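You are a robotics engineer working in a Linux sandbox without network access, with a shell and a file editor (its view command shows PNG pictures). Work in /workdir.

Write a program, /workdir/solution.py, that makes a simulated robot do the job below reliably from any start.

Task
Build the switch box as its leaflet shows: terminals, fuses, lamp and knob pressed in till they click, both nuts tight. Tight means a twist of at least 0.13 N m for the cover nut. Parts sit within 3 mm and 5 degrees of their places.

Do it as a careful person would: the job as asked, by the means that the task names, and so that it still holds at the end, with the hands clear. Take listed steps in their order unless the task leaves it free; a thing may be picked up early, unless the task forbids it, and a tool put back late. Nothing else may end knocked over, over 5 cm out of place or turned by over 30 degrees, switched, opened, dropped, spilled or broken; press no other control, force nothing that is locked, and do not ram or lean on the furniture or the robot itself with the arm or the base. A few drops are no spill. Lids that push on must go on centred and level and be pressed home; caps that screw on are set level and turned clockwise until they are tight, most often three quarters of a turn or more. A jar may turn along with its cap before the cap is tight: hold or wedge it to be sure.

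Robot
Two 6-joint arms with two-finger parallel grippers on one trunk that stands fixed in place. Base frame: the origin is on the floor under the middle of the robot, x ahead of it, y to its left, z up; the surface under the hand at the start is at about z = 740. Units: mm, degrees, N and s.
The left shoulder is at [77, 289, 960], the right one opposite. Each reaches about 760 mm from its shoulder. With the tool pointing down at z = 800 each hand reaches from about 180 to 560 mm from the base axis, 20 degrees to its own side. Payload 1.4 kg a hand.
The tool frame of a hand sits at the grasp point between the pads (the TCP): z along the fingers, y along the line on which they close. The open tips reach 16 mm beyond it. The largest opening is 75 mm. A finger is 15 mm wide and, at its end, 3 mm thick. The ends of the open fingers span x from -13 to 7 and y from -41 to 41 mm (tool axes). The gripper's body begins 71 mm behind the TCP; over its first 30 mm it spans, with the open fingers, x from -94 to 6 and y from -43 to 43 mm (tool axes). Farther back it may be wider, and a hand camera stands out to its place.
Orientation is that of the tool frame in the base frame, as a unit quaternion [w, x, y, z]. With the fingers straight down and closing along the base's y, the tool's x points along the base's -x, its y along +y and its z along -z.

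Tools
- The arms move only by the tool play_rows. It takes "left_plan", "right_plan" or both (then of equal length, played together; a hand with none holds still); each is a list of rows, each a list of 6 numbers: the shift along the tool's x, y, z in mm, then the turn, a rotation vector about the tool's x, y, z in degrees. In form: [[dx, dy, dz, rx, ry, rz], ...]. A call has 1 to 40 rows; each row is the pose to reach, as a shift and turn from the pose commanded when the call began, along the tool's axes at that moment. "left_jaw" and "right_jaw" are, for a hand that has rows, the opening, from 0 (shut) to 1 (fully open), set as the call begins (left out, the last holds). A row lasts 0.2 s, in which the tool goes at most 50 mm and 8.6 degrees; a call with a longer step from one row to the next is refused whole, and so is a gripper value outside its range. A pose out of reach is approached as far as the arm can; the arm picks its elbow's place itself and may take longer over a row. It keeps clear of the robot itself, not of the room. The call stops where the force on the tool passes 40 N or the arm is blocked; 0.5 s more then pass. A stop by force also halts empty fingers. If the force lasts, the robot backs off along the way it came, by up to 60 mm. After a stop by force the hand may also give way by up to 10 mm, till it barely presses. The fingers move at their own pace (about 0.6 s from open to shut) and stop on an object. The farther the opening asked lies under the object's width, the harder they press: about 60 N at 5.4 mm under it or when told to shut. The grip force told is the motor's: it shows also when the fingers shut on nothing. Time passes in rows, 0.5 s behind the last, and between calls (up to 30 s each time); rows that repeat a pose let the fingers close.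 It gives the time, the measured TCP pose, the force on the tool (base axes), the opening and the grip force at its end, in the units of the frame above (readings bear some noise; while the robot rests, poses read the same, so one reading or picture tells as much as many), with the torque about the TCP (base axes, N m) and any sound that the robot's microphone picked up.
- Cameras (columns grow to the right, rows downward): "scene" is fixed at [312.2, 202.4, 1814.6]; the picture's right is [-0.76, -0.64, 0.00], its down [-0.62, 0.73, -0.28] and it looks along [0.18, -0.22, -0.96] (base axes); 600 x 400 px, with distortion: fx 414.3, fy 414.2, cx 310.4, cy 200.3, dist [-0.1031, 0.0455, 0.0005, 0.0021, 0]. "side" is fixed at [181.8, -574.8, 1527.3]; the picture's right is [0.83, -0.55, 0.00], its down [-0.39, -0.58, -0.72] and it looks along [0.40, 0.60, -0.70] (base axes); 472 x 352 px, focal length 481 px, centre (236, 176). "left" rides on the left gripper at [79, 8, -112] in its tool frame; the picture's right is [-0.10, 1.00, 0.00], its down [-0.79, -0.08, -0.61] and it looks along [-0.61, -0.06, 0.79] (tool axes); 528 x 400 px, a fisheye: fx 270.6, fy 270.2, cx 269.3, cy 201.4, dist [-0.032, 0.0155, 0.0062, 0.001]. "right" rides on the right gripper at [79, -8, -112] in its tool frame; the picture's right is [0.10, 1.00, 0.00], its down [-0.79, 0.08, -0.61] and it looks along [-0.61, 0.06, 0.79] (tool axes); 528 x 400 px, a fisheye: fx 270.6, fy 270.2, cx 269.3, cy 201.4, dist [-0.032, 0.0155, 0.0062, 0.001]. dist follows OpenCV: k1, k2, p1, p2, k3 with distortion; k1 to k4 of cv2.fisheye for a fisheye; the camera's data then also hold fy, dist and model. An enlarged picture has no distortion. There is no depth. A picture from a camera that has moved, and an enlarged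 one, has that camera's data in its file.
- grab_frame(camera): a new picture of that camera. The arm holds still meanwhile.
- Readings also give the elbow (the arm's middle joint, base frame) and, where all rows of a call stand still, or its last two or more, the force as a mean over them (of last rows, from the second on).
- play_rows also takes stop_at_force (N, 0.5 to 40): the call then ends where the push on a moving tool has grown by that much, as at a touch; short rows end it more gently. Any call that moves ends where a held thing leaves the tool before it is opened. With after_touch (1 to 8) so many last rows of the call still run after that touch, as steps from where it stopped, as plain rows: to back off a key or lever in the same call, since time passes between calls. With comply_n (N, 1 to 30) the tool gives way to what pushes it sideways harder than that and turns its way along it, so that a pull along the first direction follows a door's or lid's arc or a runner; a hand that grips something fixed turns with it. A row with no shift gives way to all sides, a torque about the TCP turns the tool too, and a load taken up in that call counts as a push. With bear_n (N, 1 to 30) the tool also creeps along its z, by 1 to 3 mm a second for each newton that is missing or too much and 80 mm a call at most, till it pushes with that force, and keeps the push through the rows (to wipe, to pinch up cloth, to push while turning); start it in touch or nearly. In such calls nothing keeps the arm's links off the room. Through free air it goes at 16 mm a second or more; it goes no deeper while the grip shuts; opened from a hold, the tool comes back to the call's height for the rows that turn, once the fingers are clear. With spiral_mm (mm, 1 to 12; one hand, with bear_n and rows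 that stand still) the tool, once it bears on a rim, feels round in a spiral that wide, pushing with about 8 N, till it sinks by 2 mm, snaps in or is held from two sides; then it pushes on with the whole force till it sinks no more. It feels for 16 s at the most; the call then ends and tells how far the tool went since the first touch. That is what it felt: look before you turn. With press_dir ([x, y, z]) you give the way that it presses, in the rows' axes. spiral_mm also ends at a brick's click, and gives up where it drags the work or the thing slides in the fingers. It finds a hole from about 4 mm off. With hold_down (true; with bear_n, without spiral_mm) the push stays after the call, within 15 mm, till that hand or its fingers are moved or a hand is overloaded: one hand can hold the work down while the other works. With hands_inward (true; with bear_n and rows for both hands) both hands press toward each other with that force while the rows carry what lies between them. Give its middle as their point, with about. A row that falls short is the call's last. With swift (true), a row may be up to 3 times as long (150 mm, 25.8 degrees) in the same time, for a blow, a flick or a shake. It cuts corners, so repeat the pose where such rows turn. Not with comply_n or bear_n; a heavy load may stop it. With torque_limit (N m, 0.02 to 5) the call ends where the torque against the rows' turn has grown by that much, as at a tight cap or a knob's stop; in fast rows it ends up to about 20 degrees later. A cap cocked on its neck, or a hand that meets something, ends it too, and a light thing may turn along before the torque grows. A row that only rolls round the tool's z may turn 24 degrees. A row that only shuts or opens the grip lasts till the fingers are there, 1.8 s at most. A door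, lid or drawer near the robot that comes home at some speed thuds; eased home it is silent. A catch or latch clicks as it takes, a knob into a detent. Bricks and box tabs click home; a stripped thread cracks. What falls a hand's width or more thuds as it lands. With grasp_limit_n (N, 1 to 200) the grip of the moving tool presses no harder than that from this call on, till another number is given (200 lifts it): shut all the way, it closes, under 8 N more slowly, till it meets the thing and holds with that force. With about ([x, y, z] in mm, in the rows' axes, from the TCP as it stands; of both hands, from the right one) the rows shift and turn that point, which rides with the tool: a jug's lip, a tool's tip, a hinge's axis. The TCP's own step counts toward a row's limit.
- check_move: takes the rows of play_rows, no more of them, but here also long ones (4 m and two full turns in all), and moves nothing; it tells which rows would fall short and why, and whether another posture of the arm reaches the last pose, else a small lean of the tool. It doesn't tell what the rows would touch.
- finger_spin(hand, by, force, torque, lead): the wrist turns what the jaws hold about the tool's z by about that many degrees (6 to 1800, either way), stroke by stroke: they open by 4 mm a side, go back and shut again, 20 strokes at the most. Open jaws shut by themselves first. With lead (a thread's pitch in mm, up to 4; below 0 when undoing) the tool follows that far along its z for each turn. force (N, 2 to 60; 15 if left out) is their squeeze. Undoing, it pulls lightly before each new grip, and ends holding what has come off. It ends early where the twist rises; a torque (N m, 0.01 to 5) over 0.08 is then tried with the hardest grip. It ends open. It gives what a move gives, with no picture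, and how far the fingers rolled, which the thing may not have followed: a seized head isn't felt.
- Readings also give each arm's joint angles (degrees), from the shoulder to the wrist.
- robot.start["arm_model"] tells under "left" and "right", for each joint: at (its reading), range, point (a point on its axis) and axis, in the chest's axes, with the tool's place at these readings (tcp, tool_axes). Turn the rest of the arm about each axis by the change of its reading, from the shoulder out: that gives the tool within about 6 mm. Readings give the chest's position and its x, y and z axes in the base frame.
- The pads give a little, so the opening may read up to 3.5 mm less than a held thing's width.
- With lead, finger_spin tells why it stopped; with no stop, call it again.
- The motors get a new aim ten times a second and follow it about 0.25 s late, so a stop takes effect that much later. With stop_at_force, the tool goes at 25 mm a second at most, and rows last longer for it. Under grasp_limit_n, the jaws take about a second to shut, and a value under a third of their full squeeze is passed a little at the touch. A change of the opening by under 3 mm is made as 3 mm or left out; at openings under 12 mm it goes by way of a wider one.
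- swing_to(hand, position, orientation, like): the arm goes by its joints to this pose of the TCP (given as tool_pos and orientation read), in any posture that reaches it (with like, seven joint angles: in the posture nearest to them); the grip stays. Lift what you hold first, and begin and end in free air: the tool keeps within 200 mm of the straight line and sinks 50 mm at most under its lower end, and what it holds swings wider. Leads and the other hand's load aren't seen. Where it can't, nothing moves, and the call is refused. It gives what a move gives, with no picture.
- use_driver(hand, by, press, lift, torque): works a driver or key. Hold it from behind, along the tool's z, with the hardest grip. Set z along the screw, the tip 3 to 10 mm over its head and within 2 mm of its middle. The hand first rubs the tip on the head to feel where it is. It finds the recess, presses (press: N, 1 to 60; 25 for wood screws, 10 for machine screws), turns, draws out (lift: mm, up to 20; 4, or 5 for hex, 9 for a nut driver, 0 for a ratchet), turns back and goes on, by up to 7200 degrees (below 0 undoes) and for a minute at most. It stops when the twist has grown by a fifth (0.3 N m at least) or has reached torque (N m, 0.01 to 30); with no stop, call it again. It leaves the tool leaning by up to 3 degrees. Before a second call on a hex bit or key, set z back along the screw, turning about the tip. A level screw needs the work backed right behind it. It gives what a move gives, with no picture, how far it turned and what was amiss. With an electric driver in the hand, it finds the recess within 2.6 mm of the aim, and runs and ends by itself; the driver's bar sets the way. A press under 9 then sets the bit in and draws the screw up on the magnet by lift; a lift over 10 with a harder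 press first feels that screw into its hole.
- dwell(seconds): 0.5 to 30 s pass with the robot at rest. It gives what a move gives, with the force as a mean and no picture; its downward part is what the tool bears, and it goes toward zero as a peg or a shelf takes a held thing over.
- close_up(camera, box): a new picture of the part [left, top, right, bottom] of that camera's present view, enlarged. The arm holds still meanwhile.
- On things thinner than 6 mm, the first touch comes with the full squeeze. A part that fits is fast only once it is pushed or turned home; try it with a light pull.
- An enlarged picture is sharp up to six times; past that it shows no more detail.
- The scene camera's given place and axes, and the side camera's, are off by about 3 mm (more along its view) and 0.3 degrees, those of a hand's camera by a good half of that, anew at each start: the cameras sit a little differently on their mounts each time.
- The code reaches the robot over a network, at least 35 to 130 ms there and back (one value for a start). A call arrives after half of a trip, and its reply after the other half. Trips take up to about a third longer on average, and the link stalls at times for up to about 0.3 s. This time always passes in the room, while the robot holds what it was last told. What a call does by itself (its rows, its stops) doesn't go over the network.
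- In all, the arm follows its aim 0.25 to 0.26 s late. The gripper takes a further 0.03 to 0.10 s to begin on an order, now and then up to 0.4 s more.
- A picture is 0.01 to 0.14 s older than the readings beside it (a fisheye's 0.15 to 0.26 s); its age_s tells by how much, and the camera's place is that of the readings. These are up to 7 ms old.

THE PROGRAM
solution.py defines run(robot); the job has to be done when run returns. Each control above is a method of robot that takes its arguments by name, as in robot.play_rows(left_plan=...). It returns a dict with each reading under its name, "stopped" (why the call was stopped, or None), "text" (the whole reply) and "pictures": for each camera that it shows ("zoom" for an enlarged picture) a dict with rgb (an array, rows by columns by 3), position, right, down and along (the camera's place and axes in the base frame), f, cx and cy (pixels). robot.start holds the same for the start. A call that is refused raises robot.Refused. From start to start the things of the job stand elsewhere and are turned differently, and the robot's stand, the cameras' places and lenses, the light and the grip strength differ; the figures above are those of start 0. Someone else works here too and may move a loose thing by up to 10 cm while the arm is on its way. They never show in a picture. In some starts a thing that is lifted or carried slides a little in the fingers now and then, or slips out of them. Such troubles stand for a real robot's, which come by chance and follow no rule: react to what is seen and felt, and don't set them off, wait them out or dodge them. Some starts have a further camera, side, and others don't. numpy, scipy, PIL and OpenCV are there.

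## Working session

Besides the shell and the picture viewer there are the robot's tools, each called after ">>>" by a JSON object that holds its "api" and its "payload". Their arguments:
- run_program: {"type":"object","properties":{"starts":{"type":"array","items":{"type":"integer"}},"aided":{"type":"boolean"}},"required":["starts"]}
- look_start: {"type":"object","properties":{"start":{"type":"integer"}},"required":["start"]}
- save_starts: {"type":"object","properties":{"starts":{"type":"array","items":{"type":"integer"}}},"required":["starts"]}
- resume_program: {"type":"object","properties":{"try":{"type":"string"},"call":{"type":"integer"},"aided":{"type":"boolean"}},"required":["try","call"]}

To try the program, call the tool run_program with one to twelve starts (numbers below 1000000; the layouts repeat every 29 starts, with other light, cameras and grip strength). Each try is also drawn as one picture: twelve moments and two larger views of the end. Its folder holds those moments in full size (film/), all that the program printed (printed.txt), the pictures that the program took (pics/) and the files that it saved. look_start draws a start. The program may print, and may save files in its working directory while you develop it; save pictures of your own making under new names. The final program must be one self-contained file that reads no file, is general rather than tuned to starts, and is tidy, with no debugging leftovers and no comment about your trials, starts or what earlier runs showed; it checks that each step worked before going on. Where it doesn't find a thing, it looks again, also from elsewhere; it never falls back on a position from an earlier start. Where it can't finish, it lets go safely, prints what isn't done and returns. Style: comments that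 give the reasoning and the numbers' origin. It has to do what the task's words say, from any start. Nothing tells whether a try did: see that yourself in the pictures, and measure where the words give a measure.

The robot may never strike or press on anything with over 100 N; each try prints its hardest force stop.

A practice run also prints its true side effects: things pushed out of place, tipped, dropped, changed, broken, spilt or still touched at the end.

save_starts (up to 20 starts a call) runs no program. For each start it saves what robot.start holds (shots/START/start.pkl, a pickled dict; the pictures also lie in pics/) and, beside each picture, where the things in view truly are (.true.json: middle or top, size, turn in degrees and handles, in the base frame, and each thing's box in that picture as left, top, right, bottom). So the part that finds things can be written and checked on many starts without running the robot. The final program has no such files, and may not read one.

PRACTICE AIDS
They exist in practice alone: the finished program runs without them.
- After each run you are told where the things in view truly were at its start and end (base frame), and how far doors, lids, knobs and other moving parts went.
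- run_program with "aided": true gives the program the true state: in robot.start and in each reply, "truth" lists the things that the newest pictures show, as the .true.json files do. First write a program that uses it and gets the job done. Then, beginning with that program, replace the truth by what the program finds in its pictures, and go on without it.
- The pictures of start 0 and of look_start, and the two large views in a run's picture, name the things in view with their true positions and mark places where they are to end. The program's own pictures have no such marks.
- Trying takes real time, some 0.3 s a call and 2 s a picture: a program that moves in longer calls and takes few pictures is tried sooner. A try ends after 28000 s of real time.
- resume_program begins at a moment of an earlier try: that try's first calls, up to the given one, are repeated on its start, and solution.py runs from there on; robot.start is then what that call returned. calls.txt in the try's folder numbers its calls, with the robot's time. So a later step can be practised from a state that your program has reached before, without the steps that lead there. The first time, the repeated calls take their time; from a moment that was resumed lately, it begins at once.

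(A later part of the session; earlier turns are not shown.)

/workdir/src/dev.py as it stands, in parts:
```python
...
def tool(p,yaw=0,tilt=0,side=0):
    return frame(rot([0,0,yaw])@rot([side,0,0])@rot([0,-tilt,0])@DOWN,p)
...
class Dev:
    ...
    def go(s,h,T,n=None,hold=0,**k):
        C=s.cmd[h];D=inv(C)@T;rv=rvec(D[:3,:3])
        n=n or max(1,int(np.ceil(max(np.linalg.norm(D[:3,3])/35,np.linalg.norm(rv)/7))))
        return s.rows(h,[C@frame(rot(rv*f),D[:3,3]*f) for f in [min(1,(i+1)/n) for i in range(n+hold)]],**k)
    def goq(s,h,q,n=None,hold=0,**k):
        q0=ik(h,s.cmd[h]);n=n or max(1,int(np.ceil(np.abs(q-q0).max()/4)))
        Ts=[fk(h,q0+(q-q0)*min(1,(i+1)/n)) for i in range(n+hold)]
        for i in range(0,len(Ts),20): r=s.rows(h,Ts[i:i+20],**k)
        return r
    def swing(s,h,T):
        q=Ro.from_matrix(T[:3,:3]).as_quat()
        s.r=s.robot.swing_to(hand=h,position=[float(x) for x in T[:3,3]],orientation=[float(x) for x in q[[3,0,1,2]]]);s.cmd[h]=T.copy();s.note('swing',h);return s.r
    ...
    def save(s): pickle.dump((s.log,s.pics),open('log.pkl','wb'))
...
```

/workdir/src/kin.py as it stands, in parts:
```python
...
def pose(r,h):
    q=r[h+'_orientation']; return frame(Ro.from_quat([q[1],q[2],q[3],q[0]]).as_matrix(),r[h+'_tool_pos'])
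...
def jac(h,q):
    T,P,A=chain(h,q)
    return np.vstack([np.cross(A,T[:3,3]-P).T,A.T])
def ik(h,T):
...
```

```bash
cd /workdir && cat src/kin.py src/dev.py src/shape.py
```

```text
import numpy as np
from scipy.spatial.transform import Rotation as Ro
np.set_printoptions(precision=2,suppress=True,linewidth=200)
SIDE={'left':1,'right':-1}
def rot(v): return Ro.from_rotvec(v,degrees=True).as_matrix()
def rvec(R): return Ro.from_matrix(R).as_rotvec(degrees=True)
def frame(R=np.eye(3),p=(0,0,0)):
    T=np.eye(4);T[:3,:3]=R;T[:3,3]=p;return T
def inv(T): return frame(T[:3,:3].T,-T[:3,:3].T@T[:3,3])
def pose(r,h):
    q=r[h+'_orientation']; return frame(Ro.from_quat([q[1],q[2],q[3],q[0]]).as_matrix(),r[h+'_tool_pos'])
UP,FORE,WR,TOOL=264.,np.array([245.,60.]),74.,np.array([44.,0,166.3])
LF=np.hypot(*FORE);AF=np.degrees(np.arctan2(FORE[1],FORE[0]))
DOWN=np.diag([-1.,1,-1])
def chain(h,q):
    a,s,e,w,v,r=q
    pts=[];axs=[]
    R=rot([0,0,a]);p=np.array([60,300.*SIDE[h],960]);pts.append(p);axs.append(R[:,2])
    p=p+R@[20,0,0];pts.append(p);axs.append(R[:,1]);R=R@rot([0,s,0])
    p=p+R@[0,0,UP];pts.append(p);axs.append(R[:,1]);R=R@rot([0,e-90,0])
    p=p+R@[FORE[0],0,FORE[1]];pts.append(p);axs.append(R[:,1]);R=R@rot([0,w-90,0])
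    p=p+R@[0,0,-WR];pts.append(p);axs.append(R[:,0]);R=R@rot([v,0,0])
    pts.append(p);axs.append(R[:,2]);R=R@rot([0,0,r])@DOWN
    return frame(R,p+R@TOOL),np.array(pts),np.array(axs)
def fk(h,q): return chain(h,q)[0]
def jac(h,q):
    T,P,A=chain(h,q)
    return np.vstack([np.cross(A,T[:3,3]-P).T,A.T])
def ik(h,T):
    R=T[:3,:3];W=T[:3,3]-R@TOOL-[60,300.*SIDE[h],960]
    a=np.degrees(np.arctan2(W[1],W[0]));L=rot([0,0,-a])@R@DOWN
    v=np.degrees(np.arcsin(np.clip(-L[1,2],-1,1)));p=np.arctan2(L[0,2],L[2,2])
    r=np.degrees(np.arctan2(L[1,0],L[1,1]))
    x=np.hypot(W[0],W[1])-20+WR*np.sin(p);z=W[2]+WR*np.cos(p);d=np.hypot(x,z)
    c=(d*d-UP*UP-LF*LF)/(2*UP*LF)
    if abs(c)>1: return None
    b=np.arccos(c);s=np.degrees(np.arctan2(x,z)-np.arctan2(LF*np.sin(b),UP+LF*c));e=np.degrees(b)+AF
    return np.array([a,s,e,180+np.degrees(p)-s-e,v,r])
def joints(r,h):
    j=r[h+'_joint angles'];m=SIDE[h]
    return np.array([-m*j[0],j[1],j[3],j[4],m*(j[5]-90),m*j[6]])
import sys,pickle,time
sys.path.insert(0,'/workdir/src')
from kin import *
from PIL import Image
LO=np.array([-140,-85,16,-88,-88,-118.]);HI=np.array([140,115,172,88,88,118.])
CAM={'left':np.array([79,8,-112.]),'right':np.array([79,-8,-112.])}
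def tool(p,yaw=0,tilt=0,side=0):
    return frame(rot([0,0,yaw])@rot([side,0,0])@rot([0,-tilt,0])@DOWN,p)
def ok(h,T):
    q=ik(h,T); return q is not None and (q>LO).all() and (q<HI).all()
class Dev:
    def __init__(s,robot):
        s.robot=robot;s.cmd={h:pose(robot.start,h) for h in SIDE};s.r=robot.start;s.log=[];s.pics=[]
    def note(s,kind,h=None):
        s.log.append((kind,h,{k:v.copy() for k,v in s.cmd.items()},{k:v for k,v in s.r.items() if k!='pictures'}))
    def rows(s,h,Ts,**k):
        rows=[]
        for T in Ts:
            D=inv(s.cmd[h])@T;rows.append([float(x) for x in np.r_[D[:3,3],rvec(D[:3,:3])]])
        s.r=s.robot.play_rows(**{h+'_plan':rows},**k);s.cmd[h]=Ts[-1].copy();s.note('rows',h)
        if s.r['stopped']: print('STOP',s.r['stopped'])
        return s.r
    def go(s,h,T,n=None,hold=0,**k):
        C=s.cmd[h];D=inv(C)@T;rv=rvec(D[:3,:3])
        n=n or max(1,int(np.ceil(max(np.linalg.norm(D[:3,3])/35,np.linalg.norm(rv)/7))))
        return s.rows(h,[C@frame(rot(rv*f),D[:3,3]*f) for f in [min(1,(i+1)/n) for i in range(n+hold)]],**k)
    def goq(s,h,q,n=None,hold=0,**k):
        q0=ik(h,s.cmd[h]);n=n or max(1,int(np.ceil(np.abs(q-q0).max()/4)))
        Ts=[fk(h,q0+(q-q0)*min(1,(i+1)/n)) for i in range(n+hold)]
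        for i in range(0,len(Ts),20): r=s.rows(h,Ts[i:i+20],**k)
        return r
    def swing(s,h,T):
        q=Ro.from_matrix(T[:3,:3]).as_quat()
        s.r=s.robot.swing_to(hand=h,position=[float(x) for x in T[:3,3]],orientation=[float(x) for x in q[[3,0,1,2]]]);s.cmd[h]=T.copy();s.note('swing',h);return s.r
    def grab(s,cam,name):
        r=s.robot.grab_frame(camera=cam);p=r['pictures'][cam];s.keep(cam,name,p,r);return p
    def keep(s,cam,name,p,r):
        p=dict(p,cam=cam,name=name,r={k:v for k,v in s.r.items() if k!='pictures'},cmd={k:v.copy() for k,v in s.cmd.items()},truth=r.get('truth'));s.pics.append(p);Image.fromarray(p['rgb']).save(name+'.png')
    def zoom(s,cam,name,uv,half):
        H,W=(400,528) if cam in SIDE else s.robot.start['pictures'][cam]['rgb'].shape[:2]
        u=np.clip(uv[0],half,W-half);v=np.clip(uv[1],half*H/W,H-half*H/W)
        r=s.robot.close_up(camera=cam,box=[int(x) for x in(u-half,v-half*H/W,u+half,v+half*H/W)]);p=r['pictures']['zoom'];s.keep(cam,name,p,r);return p
    def save(s): pickle.dump((s.log,s.pics),open('log.pkl','wb'))
def project(p,X):
    x=(np.asarray(X,float)-p['position'])@np.array([p['right'],p['down'],p['along']]).T
    u=x[...,:2]/x[...,2:]
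    r=np.linalg.norm(u,axis=-1,keepdims=True)+1e-12
    if p.get('model')=='fisheye':
        t=np.arctan(r);d=p['dist'];u=u/r*t*(1+d[0]*t**2+d[1]*t**4+d[2]*t**6+d[3]*t**8)
    elif p.get('model')=='radial':
        d=p['dist'];u=u*(1+d[0]*r**2+d[1]*r**4)
    return u*[p['f'],p.get('fy',p['f'])]+[p['cx'],p['cy']]
def viewpose(h,X,yaw,tilt,side,dist,ang=18):
    T=tool([0,0,0],yaw,tilt,side);d=np.array([-np.sin(np.radians(ang)),0,np.cos(np.radians(ang))])
    T[:3,3]=np.array(X)-T[:3,:3]@(CAM[h]+dist*d);return T
import functools
import itertools
import numpy as np
from scipy.spatial import ConvexHull
from kin import *


def apply(T, points):
    return np.asarray(points, float) @ T[:3, :3].T + T[:3, 3]


def unit(v):
    v = np.asarray(v, float)
    return v / np.maximum(np.linalg.norm(v, axis=-1, keepdims=True), 1e-9)


def rectangle(x0, x1, y0, y1, cut=0.0):
    """Outline of a rectangle, its corners cut off by `cut`."""
    if not cut:
        return [(x0, y0), (x1, y0), (x1, y1), (x0, y1)]
    return [(x0 + cut, y0), (x1 - cut, y0), (x1, y0 + cut), (x1, y1 - cut),
            (x1 - cut, y1), (x0 + cut, y1), (x0, y1 - cut), (x0, y0 + cut)]


class Shape:
    """A thing as convex solids (to hide and to collide) and as edges (to be found in pictures)."""

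    def __init__(self, step):
        self.step = step
        self.hulls, self.rods, self.soft = [], [], []
        self.shrink = {}
        self.points, self.tangents = np.zeros((0, 3)), np.zeros((0, 3))

    def line(self, *corners):
        for a, b in zip(np.array(corners[:-1], float), np.array(corners[1:], float)):
            n = int(np.linalg.norm(b - a) / self.step + 0.377)
            self._edge(a + np.outer((np.arange(n) + 0.5) / max(n, 1), b - a), np.tile(unit(b - a), (n, 1)))

    def _edge(self, points, tangents):
        self.points = np.vstack([self.points, points])
        self.tangents = np.vstack([self.tangents, tangents])

    def circle(self, x, y, z, r):
        a = np.linspace(0, 2 * np.pi, max(12, int(2 * np.pi * r / self.step)), endpoint=False)
        self._edge(np.c_[x + r * np.cos(a), y + r * np.sin(a), z + 0 * a], np.c_[-np.sin(a), np.cos(a), 0 * a])

    def prism(self, outline, axis, low, high, edges='lhs'):
        """A convex outline drawn out along an axis; edges at its low end, high end and sides."""
        ends = [np.insert(np.array(outline, float), axis, v, axis=1) for v in (low, high)]
        self.hulls.append(np.vstack(ends))
        for key, ring in zip('lh', ends):
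            if key in edges:
                self.line(*ring, ring[0])
        if 's' in edges:
            for a, b in zip(*ends):
                self.line(a, b)

    def block(self, x0, x1, y0, y1, z0, z1, edges='lhs', cut=0.0):
        self.prism(rectangle(x0, x1, y0, y1, cut), 2, z0, z1, edges)

    def soft_block(self, low, high, r):
        """A block whose edges are rounded with radius r."""
        self.block(*np.c_[low, high].ravel(), '')
        self.shrink[len(self.hulls) - 1] = 0.35 * r
        middle, half, axes = np.add(low, high) / 2, np.subtract(high, low) / 2 - r, np.eye(3)
        for k in range(3):
            for a, b in itertools.product((-1, 1), repeat=2):
                a, b = a * axes[k - 1], b * axes[k - 2]
                for t in np.linspace(-half[k], half[k], int(2 * half[k] / self.step + 0.377) + 2)[1:-1]:
                    self.soft.append([middle + (a + b) * half + t * axes[k], axes[k], a * r, b * r])

    def rod(self, x, y, r, z0, z1, edges='lhs'):
        a = np.arange(12) * np.pi / 6
        self.prism(np.c_[x + r * np.cos(a), y + r * np.sin(a)], 2, z0, z1, '')
        for key, z in zip('lh', (z0, z1)):
            if key in edges:
                self.circle(x, y, z, r)
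        if 's' in edges:
            self.rods.append((x, y, r, z0, z1))

    def done(self):
        faces = [np.unique(ConvexHull(h).equations.round(5), axis=0) for h in self.hulls]
        most = max(len(f) for f in faces)
        self.planes = np.array([np.vstack([f] + [f[:1]] * (most - len(f))) for f in faces], np.float32)
        self.shrink = np.array([[self.shrink.get(i, 0)] for i in range(len(faces))], np.float32)
        self.corners = np.vstack(self.hulls)
        self.soft = np.reshape(self.soft, (-1, 4, 3))
        return self

    def edges(self, eye):
        """Points and tangents of all edges, with the outlines of round parts as seen from `eye`."""
        points, tangents = [self.points], [self.tangents]
        if len(self.soft):
            # A rounded edge shows in its middle where both its faces are seen, else where the view grazes it.
            core, along, a, b = self.soft.transpose(1, 0, 2)
            facing = [((eye - core - n) * n).sum(axis=1) > 0 for n in (a, b)]
            graze = unit(np.cross(along, eye - core))
            graze *= np.sign((graze * (a + b)).sum(axis=1, keepdims=True))
            out = np.where((facing[0] != facing[1])[:, None], graze, unit(a + b))
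            points.append(core + out * np.linalg.norm(a, axis=1, keepdims=True))
            tangents.append(along)
        for x, y, r, z0, z1 in self.rods:
            n = max(2, int((z1 - z0) / self.step + 0.377))
            z = z0 + (np.arange(n) + 0.5) / n * (z1 - z0)
            toward = np.arctan2(eye[1] - y, eye[0] - x)
            aside = np.arccos(min(1.0, r / max(np.hypot(eye[0] - x, eye[1] - y), 1e-6)))
            for a in (toward - aside, toward + aside):
                points.append(np.c_[x + r * np.cos(a) + 0 * z, y + r * np.sin(a) + 0 * z, z])
                tangents.append(np.tile([0, 0, 1.0], (n, 1)))
        return np.vstack(points), np.vstack(tangents)

    def hides(self, points, eye, grow=-0.12):
        """Which points the solids, grown by `grow`, hide from `eye`."""
        normal, offset = self.planes[..., :3], self.planes[..., 3] + self.shrink - np.float32(grow)
        start = (normal @ eye.astype(np.float32) + offset)[..., None]
        rate = normal @ (points - eye).astype(np.float32).T
        t = -start / np.where(np.abs(rate) < 1e-6, np.float32(1e-6), rate)
        enter = np.where(rate <= -1e-6, t, 0).max(axis=1)
        leave = np.where(rate > -1e-6, t, 1).min(axis=1)
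        return (enter < np.minimum(leave, 1)).any(axis=0)

    def distance(self, points):
        """Each point's distance from the nearest solid (below 0 inside; too small near corners)."""
        return (self.planes[..., :3] @ np.asarray(points, np.float32).T + self.planes[..., 3:]).max(axis=1).min(axis=0)
```

```bash
cd /workdir && cat src/vis.py src/models.py src/draw.py
```

```text
import cv2
from shape import *


def camera_frame(picture):
    axes = np.array([picture['right'], picture['down'], picture['along']], float).T
    return frame(Ro.from_matrix(axes).as_matrix(), picture['position'])


class View:
    """An enlarged (so undistorted) picture with its camera's place."""

    def __init__(self, picture):
        self.rgb = picture['rgb']
        self.f, self.centre = picture['f'], np.array([picture['cx'], picture['cy']]) - 0.5
        self.T = camera_frame(picture)
        self.size = np.array(self.rgb.shape[1::-1])
        # The logarithm makes an edge count alike in light and shade.
        self.tone = np.log(cv2.GaussianBlur(self.rgb.astype(np.float32), (0, 0), 0.8) + 25)
        self.covers = []

    def pixels(self, points):
        """Pixels of points that are given in the camera's frame."""
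        return points[..., :2] / np.maximum(points[..., 2:], 1) * self.f + self.centre

    def project(self, points):
        return self.pixels(apply(inv(self.T), points))

    def inside(self, uv, rim=3):
        return ((uv >= rim) & (uv <= self.size - 1 - rim)).all(axis=-1)

    def visible(self, shape, T, covers=None):
        """Indices, points and tangents (shape's frame) of the edges that can be seen with the shape at T."""
        eye = apply(inv(T), self.T[:3, 3])
        points, tangents = shape.edges(eye)
        end_on = np.abs((unit(points - eye) * tangents).sum(axis=1)) > 0.97
        keep = np.flatnonzero(self.inside(self.project(apply(T, points))) & ~end_on)
        keep = keep[~shape.hides(points[keep], eye)]
        for other, place, grow in self.covers if covers is None else covers:
            into = inv(place) @ T
            keep = keep[~other.hides(apply(into, points[keep]), apply(into, eye), grow)]
        return keep, points[keep], tangents[keep]

    def normals(self, points, tangents):
        """Pixels of edge points (camera's frame) and the edges' normals in the picture."""
        uv = self.pixels(points)
        along = unit(self.pixels(points + 0.2 * tangents) - uv)
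        return uv, np.c_[-along[:, 1], along[:, 0]]

    def crossings(self, uv, normal, reach):
        """Edges met within `reach` pixels along each normal: their offsets and their weights (0 to 1)."""
        steps = np.arange(-reach - 2, reach + 3)
        along = np.c_[normal[:, 1], -normal[:, 0]]
        profile = 0
        for side in (-2, 0, 2):
            at = (uv[:, None] + side * along[:, None] + steps[:, None] * normal[:, None]).astype(np.float32)
            profile = profile + cv2.remap(self.tone, at[..., 0], at[..., 1], cv2.INTER_LINEAR, borderMode=cv2.BORDER_REPLICATE) / 3
        slope = np.linalg.norm(profile[:, 2:] - profile[:, :-2], axis=2)
        before, here, after = slope[:, :-2], slope[:, 1:-1], slope[:, 2:]
        peak = (here > before) & (here >= after)
        offset = steps[2:-2] + np.where(peak, 0.5 * (before - after) / np.minimum(before - 2 * here + after, -1e-6), 0)
        return offset, peak * here ** 3 / (here ** 3 + 0.08 ** 3)


def twist(v):
    """A small move from a shift (mm) and a turn (degrees)."""
    return frame(rot(v[3:]), v[:3])


def untwist(T):
    return np.r_[T[:3, 3], rvec(T[:3, :3])]


def edge_terms(view, points, tangents, C, blur):
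    """Each edge point's miss in pixels, its weight and its derivative by a twist in the shape's frame.

    C is the shape's pose in the camera's frame; edges found farther off than about `blur` count little."""
    seen = apply(C, points)
    uv, normal = view.normals(seen, tangents @ C[:3, :3].T)
    offset, weight = view.crossings(uv, normal, int(2.5 * blur) + 1)
    weight = weight * np.exp(-0.5 * (offset / blur) ** 2)
    total = weight.sum(axis=1)
    miss = (weight * offset).sum(axis=1) / (total + 1e-6)
    slope = np.c_[normal, -(normal * seen[:, :2]).sum(axis=1) / seen[:, 2]] * view.f / seen[:, 2:] @ C[:3, :3]
    return miss, weight.max(axis=1), np.c_[slope, np.radians(np.cross(points, slope))]


def fit(views, shape, T, spread, blurs=(6, 4, 2.5, 1.5, 1.2), prior=None):
    """Moves the shape from T till its edges lie on those of the pictures.

    `spread` is the covariance (or six deviations) of the twist, in the shape's frame, by which it may
    differ from `prior`. Gives the pose, the share of its edges that were found, and their information."""
    prior = T if prior is None else prior
    spread = np.asarray(spread, float)
    stiff = np.linalg.inv(spread) if spread.ndim == 2 else np.diag(spread ** -2.0)
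    found, information = np.zeros(1), np.zeros((6, 6))
    for blur in blurs:
        seen = [(v, *v.visible(shape, T)[1:]) for v in views]
        seen = [s for s in seen if len(s[1]) > 3]
        if not seen:
            return T, 0.0, np.zeros((6, 6))
        for _ in range(3):
            terms = [edge_terms(v, p, t, inv(v.T) @ T, blur) for v, p, t in seen]
            miss, found, slope = (np.concatenate(x) for x in zip(*terms))
            # Neighbouring points err alike, so each counts as a measure to 2 blurs only.
            weighted = slope * found[:, None] / (2 * blur) ** 2
            information = weighted.T @ slope
            T = T @ twist(np.linalg.solve(information + stiff, weighted.T @ miss - stiff @ untwist(inv(prior) @ T)))
    return T, float(found.mean()), information


def search(view, shape, T, reach, turns=(0,), count=3):
    """Poses of the shape whose edges suit the picture best, with the camera turned up to `reach` pixels aside."""
    small = cv2.resize(view.tone, None, fx=0.5, fy=0.5, interpolation=cv2.INTER_AREA)
    gx, gy = (cv2.Sobel(small, cv2.CV_32F, *d, scale=0.25) for d in ((1, 0), (0, 1)))
    whole = np.sqrt((gx ** 2 + gy ** 2).sum(axis=2))
    n = int(reach / 2)
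    maps = []
    for a in np.arange(12) * np.pi / 12:
        across = np.linalg.norm(gx * np.cos(a) + gy * np.sin(a), axis=2)
        m = (across / (whole + 1e-6)) ** 8 * whole ** 2 / (whole ** 2 + 0.15 ** 2)
        maps.append(np.pad(cv2.GaussianBlur(m.astype(np.float32), (0, 0), 1.2), n))
    _, points, tangents = view.visible(shape, T)
    if len(points) < 4:
        return [T]
    some = slice(None, None, 1 + len(points) // 300)
    middle = apply(inv(view.T) @ T, points.mean(axis=0))
    results = []
    for turn in turns:
        C = frame(rot(unit(middle) * turn)) @ inv(view.T) @ T
        uv, normal = view.normals(apply(C, points[some]), tangents[some] @ C[:3, :3].T)
        kind = np.round(np.arctan2(normal[:, 1], normal[:, 0]) * 12 / np.pi).astype(int) % 12
        score = np.zeros((2 * n + 1, 2 * n + 1), np.float32)
        for (u, v), k in zip((uv[view.inside(uv)] / 2).astype(int), kind[view.inside(uv)]):
            score += maps[k][v:v + 2 * n + 1, u:u + 2 * n + 1]
        for v, u in np.argwhere((score == cv2.dilate(score, np.ones((5, 5)))) & (score > 0.7 * score.max())):
            aim = np.r_[(view.pixels(middle) + 2 * np.array([u - n, v - n]) - view.centre) / view.f, 1]
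            swing = np.degrees(np.cross(unit(middle), unit(aim)))
            results.append((score[v, u], view.T @ frame(rot(swing)) @ C))
    results.sort(key=lambda r: -r[0])
    return [r[1] for r in results[:count]] or [T]
from shape import *

# All sizes are in mm and were measured in enlarged pictures of the things.
# The box's frame has its origin on the board under the box's middle, with x and y as the base's.
RIM, COVER_TOP, STUD_TOP, SHAFT_TOP = 42.0, 45.0, 58.0, 55.0
RAIL_X, RAIL_TOP, HOLDER_TOP = 16.0, 11.0, 17.7
BOARD = 12.0                       # the board's thickness
BOARD_HALF = np.array([160.0, 330.0])
NESTS = [(35.0, -175.0), (35.0, -235.0)]   # pairs of bars on which a fuse can stand
LAMP_RING = (35.0, -295.0)


def box_shape(step=2.0):
    s = Shape(step)
    for m in (1, -1):
        s.block(m * 59, m * 56, -91.5, 91.5, 0, RIM, '')
        s.line((m * 58.85, -91.5, RIM), (m * 58.85, 91.5, RIM))
        for z in (4, RIM):
            s.line((m * 56, -88.5, z), (m * 56, 88.5, z))
        s.line((-56, m * 88.5, 4), (56, m * 88.5, 4))
        for corner, notch in ((-59, -41), (59, -19)):
            s.block(corner, notch, m * 91.5, m * 88.5, 0, RIM, '')
            for y, x in ((91.45, corner), (88.55, corner * 56 / 59)):
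                s.line((x, m * y, RIM), (notch, m * y, RIM), (notch, m * y, 20), (-30, m * y, 20))
            s.line((corner, m * 91.5, 4), (corner, m * 91.5, RIM))
        s.block(-41, -19, m * 91.5, m * 88.5, 0, 20, '')
        s.rod(0, m * 76, 4.85, 4, RIM)
        s.rod(0, m * 76, 2.95, RIM, STUD_TOP - 1, 's')
        s.circle(0, m * 76, STUD_TOP, 2.1)
    s.block(-59, 59, -91.5, 91.5, 0, 4, '')
    s.rod(-35.9, 40, 12.75, 4, 35.9)
    s.rod(-35.9, 40, 3.0, 36, SHAFT_TOP - 1, 's')
    s.circle(-35.9, 40, SHAFT_TOP + 0.2, 1.8)
    for y in (-16, -46):
        s.block(RAIL_X - 22.85, RAIL_X + 22.85, y - 10.9, y + 10.9, 4.3, HOLDER_TOP - 0.1, 'lh', 2.0)
        for m in (1, -1):
            s.circle(RAIL_X + m * 12, y, HOLDER_TOP - 0.1, 3.35)
    s.block(RAIL_X - 10.75, RAIL_X + 10.75, 3.8, 61.3, 4, RAIL_TOP, 'h')
    for y in 7.45 + 17 * np.arange(4):
        s.prism([(y - 0.75, RAIL_TOP), (y + 0.75, RAIL_TOP), (y + 0.75, 16.8), (y, 18.8), (y - 0.75, 16.8)],
                0, RAIL_X - 10.9, RAIL_X + 10.9, '')
        s.line((RAIL_X - 10.9, y, 18.8), (RAIL_X + 10.9, y, 18.8))
        for m in (1, -1):
            s.line(*[(RAIL_X + x, y + m * 0.75, z) for x, z in ((-10.9, 16.8), (-10.9, RAIL_TOP), (10.9, RAIL_TOP), (10.9, 16.8))])
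    return s.done()


# A part's frame has its origin in the middle of the part and stands as the part does in the finished box.
def terminal_shape():
    s = Shape(1.3)
    s.soft_block((-20, -7, -8), (20, 7, 14), 0.8)
    for m in (1, -1):
        s.prism([(m * 20, -8), (m * 20, -14), (m * 13.4, -14), (m * 11.3, -10.9), (m * 11.3, -8)], 1, -7, 7)
        s.circle(m * 9, 0, 14.2, 3.5)
        s.line(*[(m * 20.1, y, z) for y, z in ((-4, -3), (4, -3), (4, 5), (-4, 5), (-4, -3))])
    return s.done()


def fuse_shape():
    s = Shape(1.3)
    s.soft_block((-21, -9, -4), (21, 9, 14), 1.5)
    for m in (1, -1):
        s.rod(m * 12, 0, 2.95, -11, -4, 'hs')
        s.rod(m * 12, 0, 1.3, -14, -11, 'l')
    return s.done()


def grommet_shape():
    s = Shape(1.3)
    s.block(-10.55, 10.55, -2, 2, -9.5, 12.5, '')
    for m in (1, -1):
        s.block(-14, 14, m * 2.05, m * 6.5, -12.5, 12.5, '')
        s.line(*[(x, m * 6.5, z) for x, z in rectangle(-14, 14, -12.5, 12.5) + [(-14, -12.5)]])
        for k in (1, -1):
            s.line(*[(k * x, m * y, z) for x, y, z in ((14, 6.5, 12.5), (14, 2.05, 12.5), (10.55, 2.05, 12.5), (10.55, 0, 12.5))])
            s.line((k * 14, m * 2.05, -9), (k * 14, m * 2.05, 12.5))
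    return s.done()


def nut_shape():
    s = Shape(1.1)
    s.rod(0, 0, 10.7, -2.4, 7.4)
    s.rod(0, 0, 7.2, -7.3, -2.4, 'ls')
    s.circle(0, 0, 7.4, 3.25)
    s.circle(0, 0, -7.3, 3.6)
    return s.done()


def knob_shape():
    s = Shape(1.3)
    s.rod(0, 0, 13.7, -8, 5, 'ls')
    s.rod(0, 0, 13.0, 5, 7.9, 'h')
    return s.done()


def lamp_shape():
    s = Shape(1.2)
    s.rod(0, 0, 8.75, 3.6, 14.0, 'ls')
    s.rod(0, 0, 7.0, 14.0, 16.0, '')
    s.rod(0, 0, 11, -0.2, 3.6)
    s.rod(0, 0, 7.4, -16, -0.2, 's')
    return s.done()


def cover_shape():
    """The cover's origin is in the middle of its upper face."""
    s = Shape(2.5)
    s.block(-60.1, 60.1, -92.5, 92.5, -3, 0, 'h', 3.0)
    for x, y, r in ((0, 76, 3.7), (0, -76, 3.7), (-36, 40, 4.0), (-36, -40, 7.8)):
        s.circle(x, y, 0, r)
    s.soft_block((4.3, -29.3, 11), (15.7, 29.3, 21.5), 1.0)
    for m in (1, -1):
        s.block(4.6, 15.4, m * 29.1, m * 19.2, 0, 11, 'ls')
    return s.done()


def fixtures_shape():
    """What stands fixed on the board beside the box, in the box's frame."""
    s = Shape(1.5)
    for x, y in NESTS:
        for m in (1, -1):
            s.block(x - 21, x + 21, y + m * 4.5, y + m * 11.5, 0, 12)
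    s.rod(*LAMP_RING, 12, 0, 11.5)
    return s.done()


# A finger is a flat wedge: its outline in the tool's x and z, each corner with the thickness there.
FINGER = [[(6.5, 16, 2), (-5.5, 16, 2), (6.5, -10, 7), (-30, -10, 7)],
          [(6.5, -10, 7), (-30, -10, 7), (6.5, -66, 28), (-50, -31, 15), (-80, -66, 28)]]


@functools.lru_cache(None)
def gripper_shape(opening):
    s = Shape(3.0)
    for m in (1, -1):
        for piece in FINGER:
            s.hulls.append(np.array([(x, m * (opening / 2 + y), z) for x, z, t in piece for y in (0, t)]))
    s.block(-94, 6.5, -opening / 2 - 28, opening / 2 + 28, -72, -50, '')
    s.block(-94, 6.5, -45, 45, -100, -66, '')
    return s.done()
from vis import *
from PIL import Image
def draw(view,items,scale=1,gain=1.0):
    im=np.clip(cv2.resize(view.rgb,None,fx=scale,fy=scale,interpolation=cv2.INTER_CUBIC)*gain,0,255).astype(np.uint8)
    for it in items:
        sh,T=it[:2];col=it[2] if len(it)>2 else (255,0,255)
        _,p,t=view.visible(sh,T)
        for u,v in (view.project(apply(T,p))+.5)*scale-.5:
            cv2.circle(im,(int(u*16),int(v*16)),12,col,-1,cv2.LINE_AA,4)
    return im
def sheet(ims,cols,name='/workdir/tmp/m.png'):
    h=max(i.shape[0] for i in ims);w=max(i.shape[1] for i in ims)
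    W=np.zeros((h*((len(ims)+cols-1)//cols),w*cols,3),np.uint8)
    for i,m in enumerate(ims): W[(i//cols)*h:(i//cols)*h+m.shape[0],(i%cols)*w:(i%cols)*w+m.shape[1]]=m
    Image.fromarray(W).save(name)
```

```bash
cd /workdir && cat exp/e4.py tmp/a4.py tmp/a6.py tmp/fitlib.py tmp/lay.py; python3 tmp/lay.py 0 4
```

```text
import sys;sys.path.insert(0,'/workdir/src')
from dev import *
def run(robot):
    D=Dev(robot);B=np.array([t['centre'] for t in robot.start['truth'] if t['name']=='switch box'][0] if 0 else [t['centre'] for t in robot.start['truth']['things'] if t['name']=='switch box'][0] if isinstance(robot.start['truth'],dict) else [t['centre'] for t in robot.start['truth'] if t['name']=='switch box'][0])
    print(B);rng=np.random.default_rng(int(robot.start['left_tool_pos'][0]*10))
    for h in SIDE: D.swing(h,tool([300,380*SIDE[h],980]))
    for h in SIDE:
        D.zoom(h,h+'_fing',(269,170),95)
        n=0
        while n<14:
            X=B+[rng.uniform(-30,30),rng.uniform(-50,50),0]
            T=viewpose(h,X,rng.uniform(-120,120),rng.uniform(0,40),rng.uniform(-15,15),rng.uniform(190,280))
            T=frame(p=X)@frame(rot([0,0,0]))@frame(p=-X)@T
            if not ok(h,T) or T[2,3]<850 or T[0,3]>600: continue
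            q=ik(h,T)
            D.goq(h,ik(h,D.cmd[h])+[0,-6,0,0,0,0]) if n else None
            D.goq(h,q+[0,-6,0,0,0,0])
            for k in range(1 if n>1 else 7):
                D.goq(h,q+(rng.uniform(-2.5,2.5,6)*[1,.5,.5,1,1,1] if k else 0),hold=1)
                p=dict(robot.start['pictures'][h]);C=pose(D.r,h)@inv(pose(robot.start,h))
                for a in('right','down','along'):p[a]=C[:3,:3]@p[a]
                p['position']=C[:3,:3]@p['position']+C[:3,3]
                D.zoom(h,f'{h}{n}_{k}',project(p,B),115)
            n+=1
        D.goq(h,ik(h,D.cmd[h])+[0,-10,0,0,0,0])
        D.swing(h,tool([300,380*SIDE[h],980]))
    D.B=B;D.save()
from fitlib import *
from models import *
sh=box_shape();out={}
for run in sys.argv[1:]:
    log,pics=pickle.load(open(f'runs/{run}/log.pkl','rb'));B=frame(p=[521,20,752]);res=[]
    for p in pics:
        if 'fing' in p['name']: continue
        v=hv(p);c=[fit([v],sh,T,[10,10,10,5,5,5],(6,4,2.5,1.5,1.2)) for T in search(v,sh,B,70,(-4,-2,0,2,4))]
        T,f,I=max(c,key=lambda c:c[1]);h=p['cam']
        M=pose(p['r'],h);true=B@inv(T)@M
        res.append(dict(h=h,name=p['name'],f=f,M=M,true=true,q=(joints(p['r'],h)+ik(h,M))/2,qc=ik(h,p['cmd'][h]),I=I,t=p['r']['time_s']))
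    out[run]=res
pickle.dump(out,open('tmp/kin.pkl','wb'))
from fitlib import *
from dev import CAM
out=pickle.load(open('tmp/kin.pkl','rb'))
def grav(h,q):
    T,P,A=chain(h,q)
    ms=[(1,1.2,(P[1]+P[2])/2),(2,1.0,(P[2]+P[3])/2),(3,.45,(P[3]+P[4])/2),(4,.4,P[4]),(5,.7,P[4]+T[:3,2]*75)]
    return np.array([sum(m*9.81e-3*np.cross(c-P[j],[0,0,-1])@A[j] for k,m,c in ms if k>=j) for j in range(6)])
def feats(r,use):
    h=r['h'];J=jac(h,r['q']);J[:3]=np.radians(J[:3]);R=r['M'][:3,:3];g=grav(h,r['q']);F=[];s=[]
    F.append(J);s+=[2]*6
    if 'g' in use: F.append((J*g)[:,1:5]);s+=[.3,.3,1,1]
    if 'm' in use:
        F.append(np.vstack([R,0*R]));s+=[2]*3
        c=-R@CAM[h];F.append(np.vstack([np.radians(np.cross(R.T,c)).T,R]));s+=[.2]*3
    if 'b' in use: F.append(np.vstack([np.eye(3),np.zeros((3,3))]));s+=[2]*3
    if 'B' in use: c=r['M'][:3,3]-[60,300*SIDE[h],960];F.append(np.vstack([np.radians(np.cross(np.eye(3),c)).T,np.eye(3)])[:,:2]);s+=[.3]*2
    if 'p' in use: F.append((J*np.clip((r['qc']-r['q'])/np.array([.2,1,1,.5,.6,.5]),-1,1)));s+=[.3]*6
    if 's' in use: F.append(J*(r['q']-[0,40,70,40,0,0])/57.3);s+=[.5]*6
    return np.hstack(F),np.array(s)
for use in['m','gm','gmb','gmp','gmbp','gmbBp','gmps']:
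  for run,res in out.items():
    for h in SIDE:
        rs=[r for r in res if r['h']==h and r['f']>.6]
        w=np.array([1/.4]*3+[1/.15]*3)
        A=np.array([feats(r,use)[0] for r in rs]);s=feats(rs[0],use)[1]
        e=np.array([np.r_[r['true'][:3,3]-r['M'][:3,3],rvec(r['true'][:3,:3]@r['M'][:3,:3].T)] for r in rs])
        Aw=(A*w[:,None]).reshape(-1,len(s));x=np.linalg.solve(Aw.T@Aw+np.diag(s**-2.),Aw.T@(e*w).ravel())
        print(use,run[4:],h,len(rs),(e-A@x).std(0),x if use in('gmp',) else '')
import sys,pickle,json;sys.path.insert(0,'/workdir/src')
from draw import *
def bundle(build,par,groups,free,blurs=(4,3,2,1.5,1.2,1.2),sig=3.):
    """groups: list of [views,T]; optimises poses and the free parameters"""
    p0=dict(par);par=dict(par)
    for blur in blurs:
      for it in range(2):
        sh=build(par);n=len(free);N=n+6*len(groups);H=np.zeros((N,N));b=np.zeros(N);fs=[]
        shs=[build(dict(par,**{k:par[k]+1e-3})) for k in free]
        for g,(views,T) in enumerate(groups):
            for v in views:
                keep,p,t=v.visible(sh,T)
                if len(p)<4: continue
                miss,w,S=edge_terms(v,p,t,inv(v.T)@T,blur);eye=apply(inv(T),v.T[:3,3])
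                J=np.zeros((len(p),N));J[:,n+6*g:n+6*g+6]=S;n0=len(sh.edges(eye)[0])
                for i,s2 in enumerate(shs):
                    e=s2.edges(eye)[0]
                    if len(e)==n0: J[:,i]=((e[keep]-p)/1e-3*S[:,:3]).sum(1)
                H+=(J*w[:,None]).T@J/blur**2;b+=(J*w[:,None]).T@miss/blur**2;fs.append(w.mean())
        H[range(n),range(n)]+=1/sig**2;b[:n]+=np.array([p0[k]-par[k] for k in free])/sig**2
        H[range(n,N),range(n,N)]+=1e-2
        d=np.linalg.solve(H,b)
        for i,k in enumerate(free): par[k]+=d[i]
        for g in range(len(groups)): groups[g][1]=groups[g][1]@twist(d[n+6*g:n+6*g+6])
    sd=np.sqrt(np.diag(np.linalg.inv(H)))
    print(' '.join(f'{k}={par[k]:.2f}({sd[i]:.2f})' for i,k in enumerate(free)),'found',np.round(fs,2))
    return par
def fingers(w):
    s=Shape(3)
    for m in(1,-1):
        s.hulls.append(np.array([(x,m*(w/2+y),z) for x,z,t in[(6.5,16,2),(-5.5,16,2),(6.5,-10,7),(-30,-10,7)] for y in(0,t)]))
        s.hulls.append(np.array([(x,m*(w/2+y),z) for x,z,t in[(6.5,-10,7),(-30,-10,7),(6.5,-66,27),(-85,-66,27)] for y in(0,t)]))
    s.block(-94,6.5,-45,45,-100,-66,'')
    return s.done()
def hv(p):
    v=View(p)
    if p['cam'] in SIDE: v.covers=[(fingers(p['r'][p['cam']+'_gripper_width']),pose(p['r'],p['cam']),2.5)]
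    return v
import json,glob,pickle,sys
ab={'assembly board':'B','switch box':'box','cover panel':'cov','cable grommet':'gr','cover nut':'nut','fuse carrier':'fu','pilot lamp':'lamp','fluted knob':'knob','grey terminal':'gy','blue terminal':'bl','green terminal':'gn'}
for i in map(int,sys.argv[1:]):
    th={}
    for f in glob.glob(f'shots/{i}/pics/*.true.json'):
        for t in json.load(open(f))['things']:
            if t['name'] in ab: th[(t['name'],tuple(t['centre']))]=t
    s=pickle.load(open(f'shots/{i}/start.pkl','rb'))
    print(i,len(s['pictures']),' '.join(f"{ab.get(k[0],k[0])}({t['centre'][0]:.0f},{t['centre'][1]:.0f},{t['centre'][2]:.0f};{t.get('yaw')}/{t.get('tilt')})".replace('.0','') for k,t in sorted(th.items()) if k[0] not in('assembly board','cover panel')))
0 4 bl(438,-164,759;101/90) gr(409,169,765;-68/0) gr(422,-48,765;11/0) nut(327,-132,747;103/0) nut(464,378,759;-103/0) knob(614,-142,760;142/0) fu(516,-104,761;165/90) fu(520,-161,761;-3/90) gn(379,-141,759;58/90) gy(641,-250,759;-117/90) lamp(556,-225,768;90/0) box(521,70,781;-90/0)
4 4 bl(332,-158,747;170/90) gr(433,115,765;141/0) gr(484,311,765;-60/0) nut(345,-87,751;86/90) nut(389,342,759;-80/0) knob(381,-160,760;-9/0) fu(491,-138,761;89/90) fu(556,-105,768;-90/0) gn(433,-144,759;75/90) gy(624,-101,759;-156/90) lamp(556,-225,768;90/0) box(521,70,781;-90/0)
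```

View /workdir/start0/pics/000_scene.png

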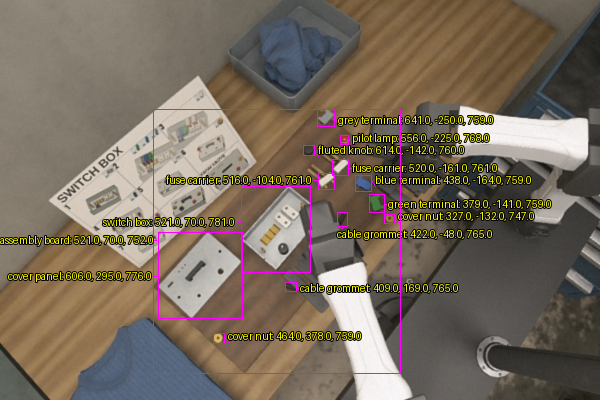

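```bash
cd /workdir && ls runs/006_start4 runs/007_start4 runs/005_start4 | head -120; cat tmp/mont.py tmp/crop.py; cat shots/4/pics/000_scene.true.json | head -c 2500
```

```text
runs/005_start4:
calls.txt
film
film.png
log.pkl
pics
printed.txt
solution.py

runs/006_start4:
box0_0.png
box0_1.png
box0_f.png
box1_0.png
box1_1.png
box1_f.png
box2_0.png
box2_1.png
box2_f.png
box3_0.png
box3_1.png
box3_f.png
box4_0.png
box4_1.png
box4_f.png
box5_0.png
box5_1.png
box5_f.png
calls.txt
film
film.png
fuse0_f.png
fuse0_z.png
fuse1_f.png
fuse1_z.png
fuse2_f.png
fuse2_z.png
fuse3_f.png
fuse3_z.png
fuse4_f.png
fuse4_z.png
grey0_f.png
grey0_z.png
grey1_f.png
grey1_z.png
grey2_f.png
grey2_z.png
grey3_f.png
grey3_z.png
grom0_f.png
grom0_z.png
grom1_f.png
grom1_z.png
grom2_f.png
grom2_z.png
knob0_f.png
knob0_z.png
knob1_f.png
knob1_z.png
knob2_f.png
knob2_z.png
knob3_f.png
knob3_z.png
knob4_f.png
knob4_z.png
lamp0_f.png
lamp0_z.png
lamp1_f.png
lamp1_z.png
lamp2_f.png
lamp2_z.png
lamp3_f.png
lamp3_z.png
log.pkl
nest0_f.png
nest0_z.png
nest1_f.png
nest1_z.png
nest2_f.png
nest2_z.png
nest3_f.png
nest3_z.png
nut0_f.png
nut0_z.png
nut1_f.png
nut1_z.png
nut2_f.png
nut2_z.png
pics
printed.txt
solution.py
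term0_f.png
term0_z.png
term1_f.png
term1_z.png
term2_f.png
term2_z.png
term3_f.png
term3_z.png
term4_f.png
term4_z.png

runs/007_start4:
calls.txt
cov0_f.png
cov0_z.png
cov1_f.png
cov1_z.png
cov2_f.png
cov2_z.png
cov3_f.png
cov3_z.png
film
film.png
g0_a.png
g0_b.png
g0_r.png
g1_a.png
g1_b.png
g1_r.png
import sys
from PIL import Image
out,cols=sys.argv[1],int(sys.argv[2]); fs=sys.argv[3:]
ims=[Image.open(f).convert('RGB') for f in fs]
w=max(i.size[0] for i in ims);h=max(i.size[1] for i in ims)
W=Image.new('RGB',(w*cols,h*((len(ims)+cols-1)//cols)))
for i,m in enumerate(ims): W.paste(m,((i%cols)*w,(i//cols)*h))
W.save(out)
import sys
from PIL import Image
out,cols,c=sys.argv[1],int(sys.argv[2]),int(sys.argv[3]); fs=sys.argv[4:]
ims=[Image.open(f).convert('RGB') for f in fs]
W=Image.new('RGB',(c*cols,c*((len(ims)+cols-1)//cols)))
for i,m in enumerate(ims):
    w,h=m.size;W.paste(m.crop((w//2-c//2,h//2-c//2,w//2+c//2,h//2+c//2)),((i%cols)*c,(i//cols)*c))
W.save(out)
{"time_s": 0.0, "things": [{"name": "cable grommet", "centre": [433.0, 115.0, 765.0], "size": [13.0, 28.0, 25.0], "yaw": 141.0, "tilt": 0, "foot_top_z": [752.0, 777.0], "box": [296, 199, 307, 209]}, {"name": "cable grommet", "centre": [484.0, 311.0, 765.0], "size": [13.0, 28.0, 25.0], "yaw": -60.0, "tilt": 0, "foot_top_z": [752.0, 777.0], "box": [232, 178, 241, 190]}, {"name": "cover panel", "centre": [606.0, 295.0, 776.0], "size": [185.0, 120.0, 24.0], "yaw": -90.0, "tilt": 0, "foot_top_z": [764.0, 788.0], "box": [214, 124, 276, 165]}, {"name": "grey terminal", "centre": [624.0, -101.0, 759.0], "size": [14.0, 40.0, 28.0], "yaw": -156.0, "tilt": 90, "foot_top_z": [752.0, 766.0], "box": [367, 138, 383, 152]}, {"name": "blue terminal", "centre": [332.0, -158.0, 747.0], "size": [14.0, 40.0, 28.0], "yaw": 170.0, "tilt":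 90, "foot_top_z": [740.0, 754.0], "box": [384, 236, 400, 249]}, {"name": "green terminal", "centre": [433.0, -144.0, 759.0], "size": [14.0, 40.0, 28.0], "yaw": 75.0, "tilt": 90, "foot_top_z": [752.0, 766.0], "box": [383, 200, 396, 216]}, {"name": "fuse carrier", "centre": [556.0, -105.0, 768.0], "size": [18.0, 42.0, 28.0], "yaw": -90.0, "tilt": 0, "foot_top_z": [754.0, 782.0], "box": [374, 158, 381, 173]}, {"name": "cover nut", "centre": [389.0, 342.0, 759.0], "size": [22.0, 22.0, 15.0], "yaw": -80.0, "tilt": 0, "foot_top_z": [752.0, 767.0], "box": [220, 212, 228, 220]}, {"name": "fuse carrier", "centre": [491.0, -138.0, 761.0], "size": [18.0, 42.0, 28.0], "yaw": 89.0, "tilt": 90, "foot_top_z": [752.0, 770.0], "box": [383, 181, 392, 196]}, {"name": "cover nut", "centre": [345.0, -87.0, 751.0], "size": [22.0, 22.0, 15.0], "yaw": 86.0, "tilt": 90, "foot_top_z": [737.0, 764.0], "box": [365, 235, 372, 240]}, {"name": "pilot lamp", "centre": [556.0, -225.0, 768.0], "size": [22.0, 22.0, 32.0], "yaw": 90.0, "tilt": 0, "foot_top_z": [752.0, 784.0], "box": [413, 164, 421, 171]}, {"name": "fluted knob", "centre": [381.0, -160.0, 760.0], "size": [28.0, 28.0, 16.0], "yaw": -9.0, "tilt": 0, "foot_top_z": [752.0, 768.0], "box": [389, 221, 399, 230]}, {"name": "switch box", "centre": [521.0, 70.0, 781.0], "size": [183.0, 118.0, 58.0], "yaw": -90.0, "tilt": 0, "foot_top_z": [752.0, 810.0], "box": [286, 152, 350, 197]}, {"name": "assembly board", "centre": [521.0, 70.0, 752.0], "size": [660.0, 320.0, 24.0], "yaw": -90.0, "tilt": 0, "foot_top_z": [740.0, 764.0], "box": [206, 122, 426, 234]}]}
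```

```bash
cd /workdir/runs/006_start4 && python3 ../../tmp/crop.py ../../tmp/m.png 4 400 box0_0.png box2_1.png box4_0.png nest1_z.png term1_z.png grey2_z.png fuse1_z.png grom1_z.png nut1_z.png knob2_z.png lamp1_z.png box0_f.png
```

```text
(no output)
```

View /workdir/tmp/m.png

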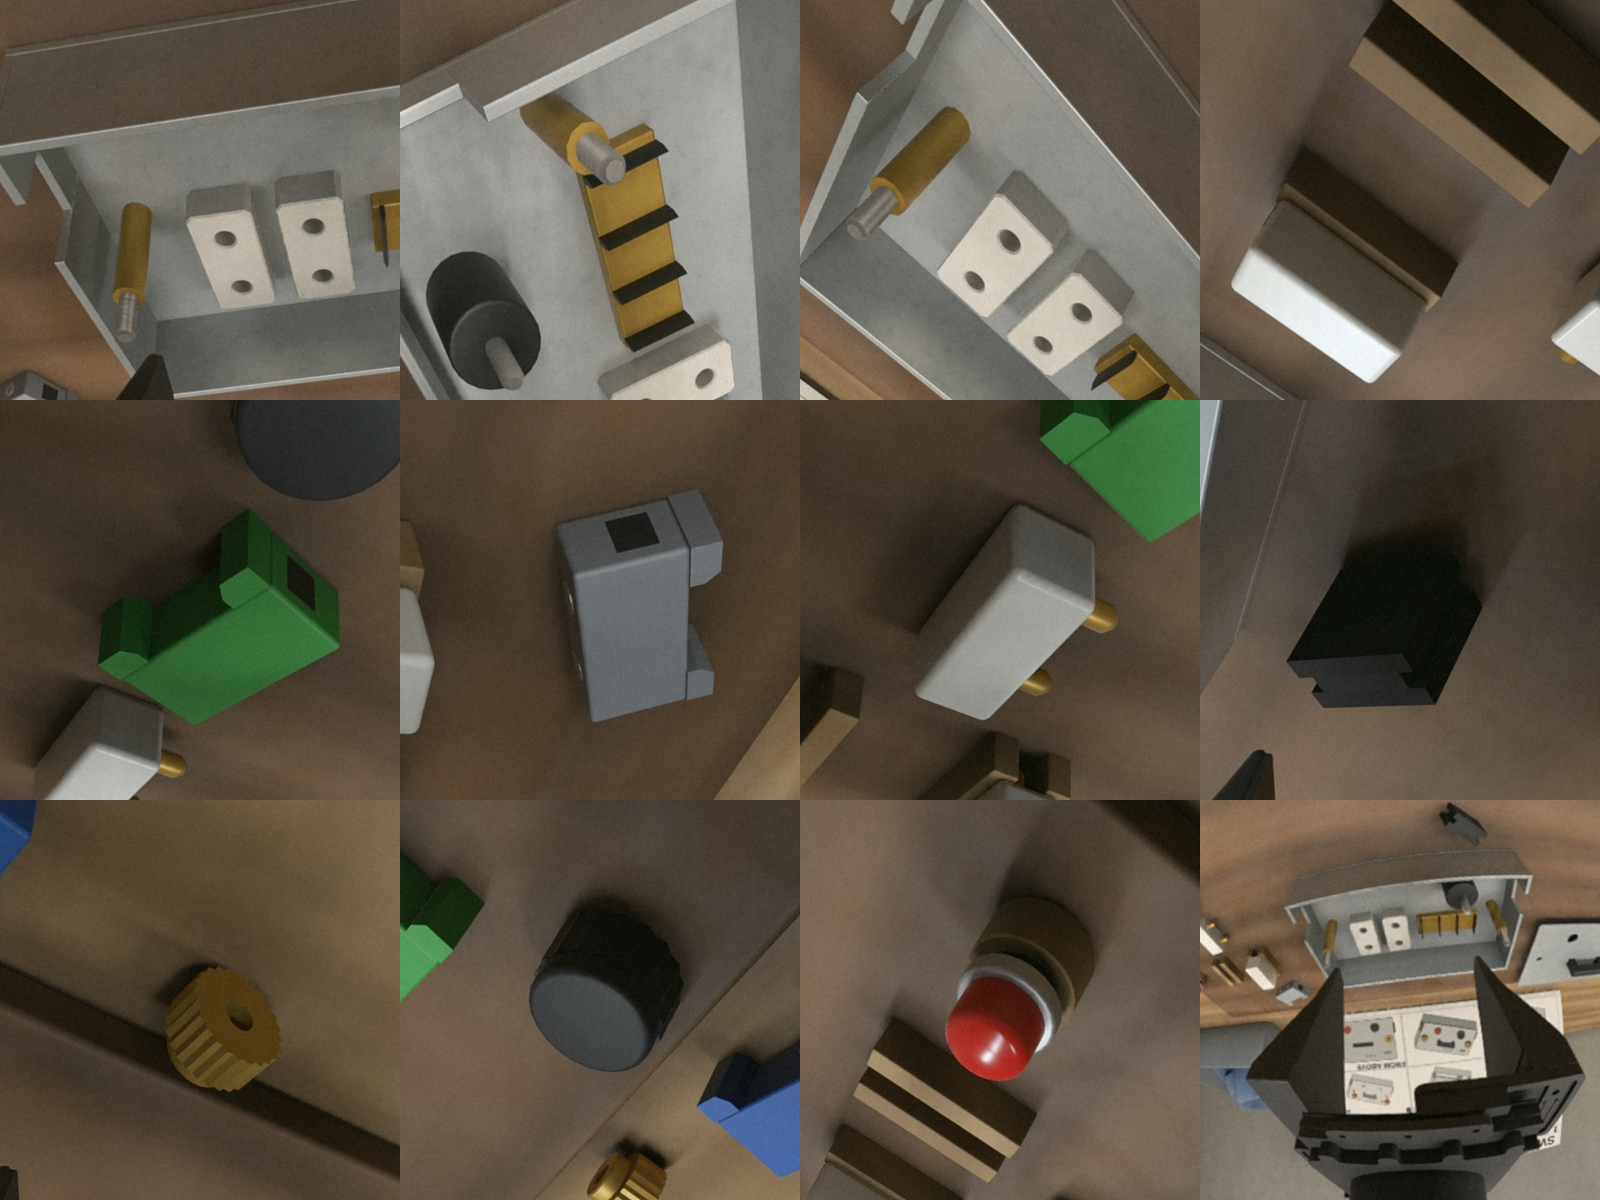

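```bash
cd /workdir && cat > exp/e5.py <<'EOF'
import sys;sys.path.insert(0,'/workdir/src')
from dev import *
def run(robot):
    D=Dev(robot);rng=np.random.default_rng(1)
    D.swing('right',tool([300,-380,980]))
    h='left'
    for T in (tool([500,230,900],0,25),tool([420,330,880],70,0,-10)):
        D.swing(h,T);q0=ik(h,T)
        # staircases up and down, all joints at once
        d=np.zeros(6);sg=rng.choice([-1,1],6)
        for step in [3,.2,.2,.1,.4,-.5,-.5,-.5,-.5,-.5,-.5,-.5,-.2,-.2,-.1,-1,2,.5,.5,.3,.3,-3.5,-.3,-.1]:
            d=d+step*sg*np.array([.5,1,1,1,1,1]);D.goq(h,q0+d,n=2 if abs(step)>1 else 1,hold=0)
            if abs(step)>=1: D.go(h,D.cmd[h],n=3)
    # press on the board
    T=tool([430,230,800],0,15);D.swing(h,T);D.go(h,T,n=4,left_jaw=0)
    K=np.array([80,80,80,10,10,10.])
    for z in (790,780,772,765): D.go(h,tool([430,230,z],0,15),n=2)
    q=ik(h,D.cmd[h]);J=jac(h,ik(h,pose(D.r,h)))
    for F in (5,10,15,20,25,30,35,25,15,5,0):
        D.goq(h,q+np.degrees(J[:3].T@[0,0,-F]/1000/K),n=3,hold=1)
        if D.r['stopped']: break
    D.go(h,tool([430,230,850],0,15))
    D.save()
EOF
cp exp/e5.py solution.py
```

```text
(no output)
```

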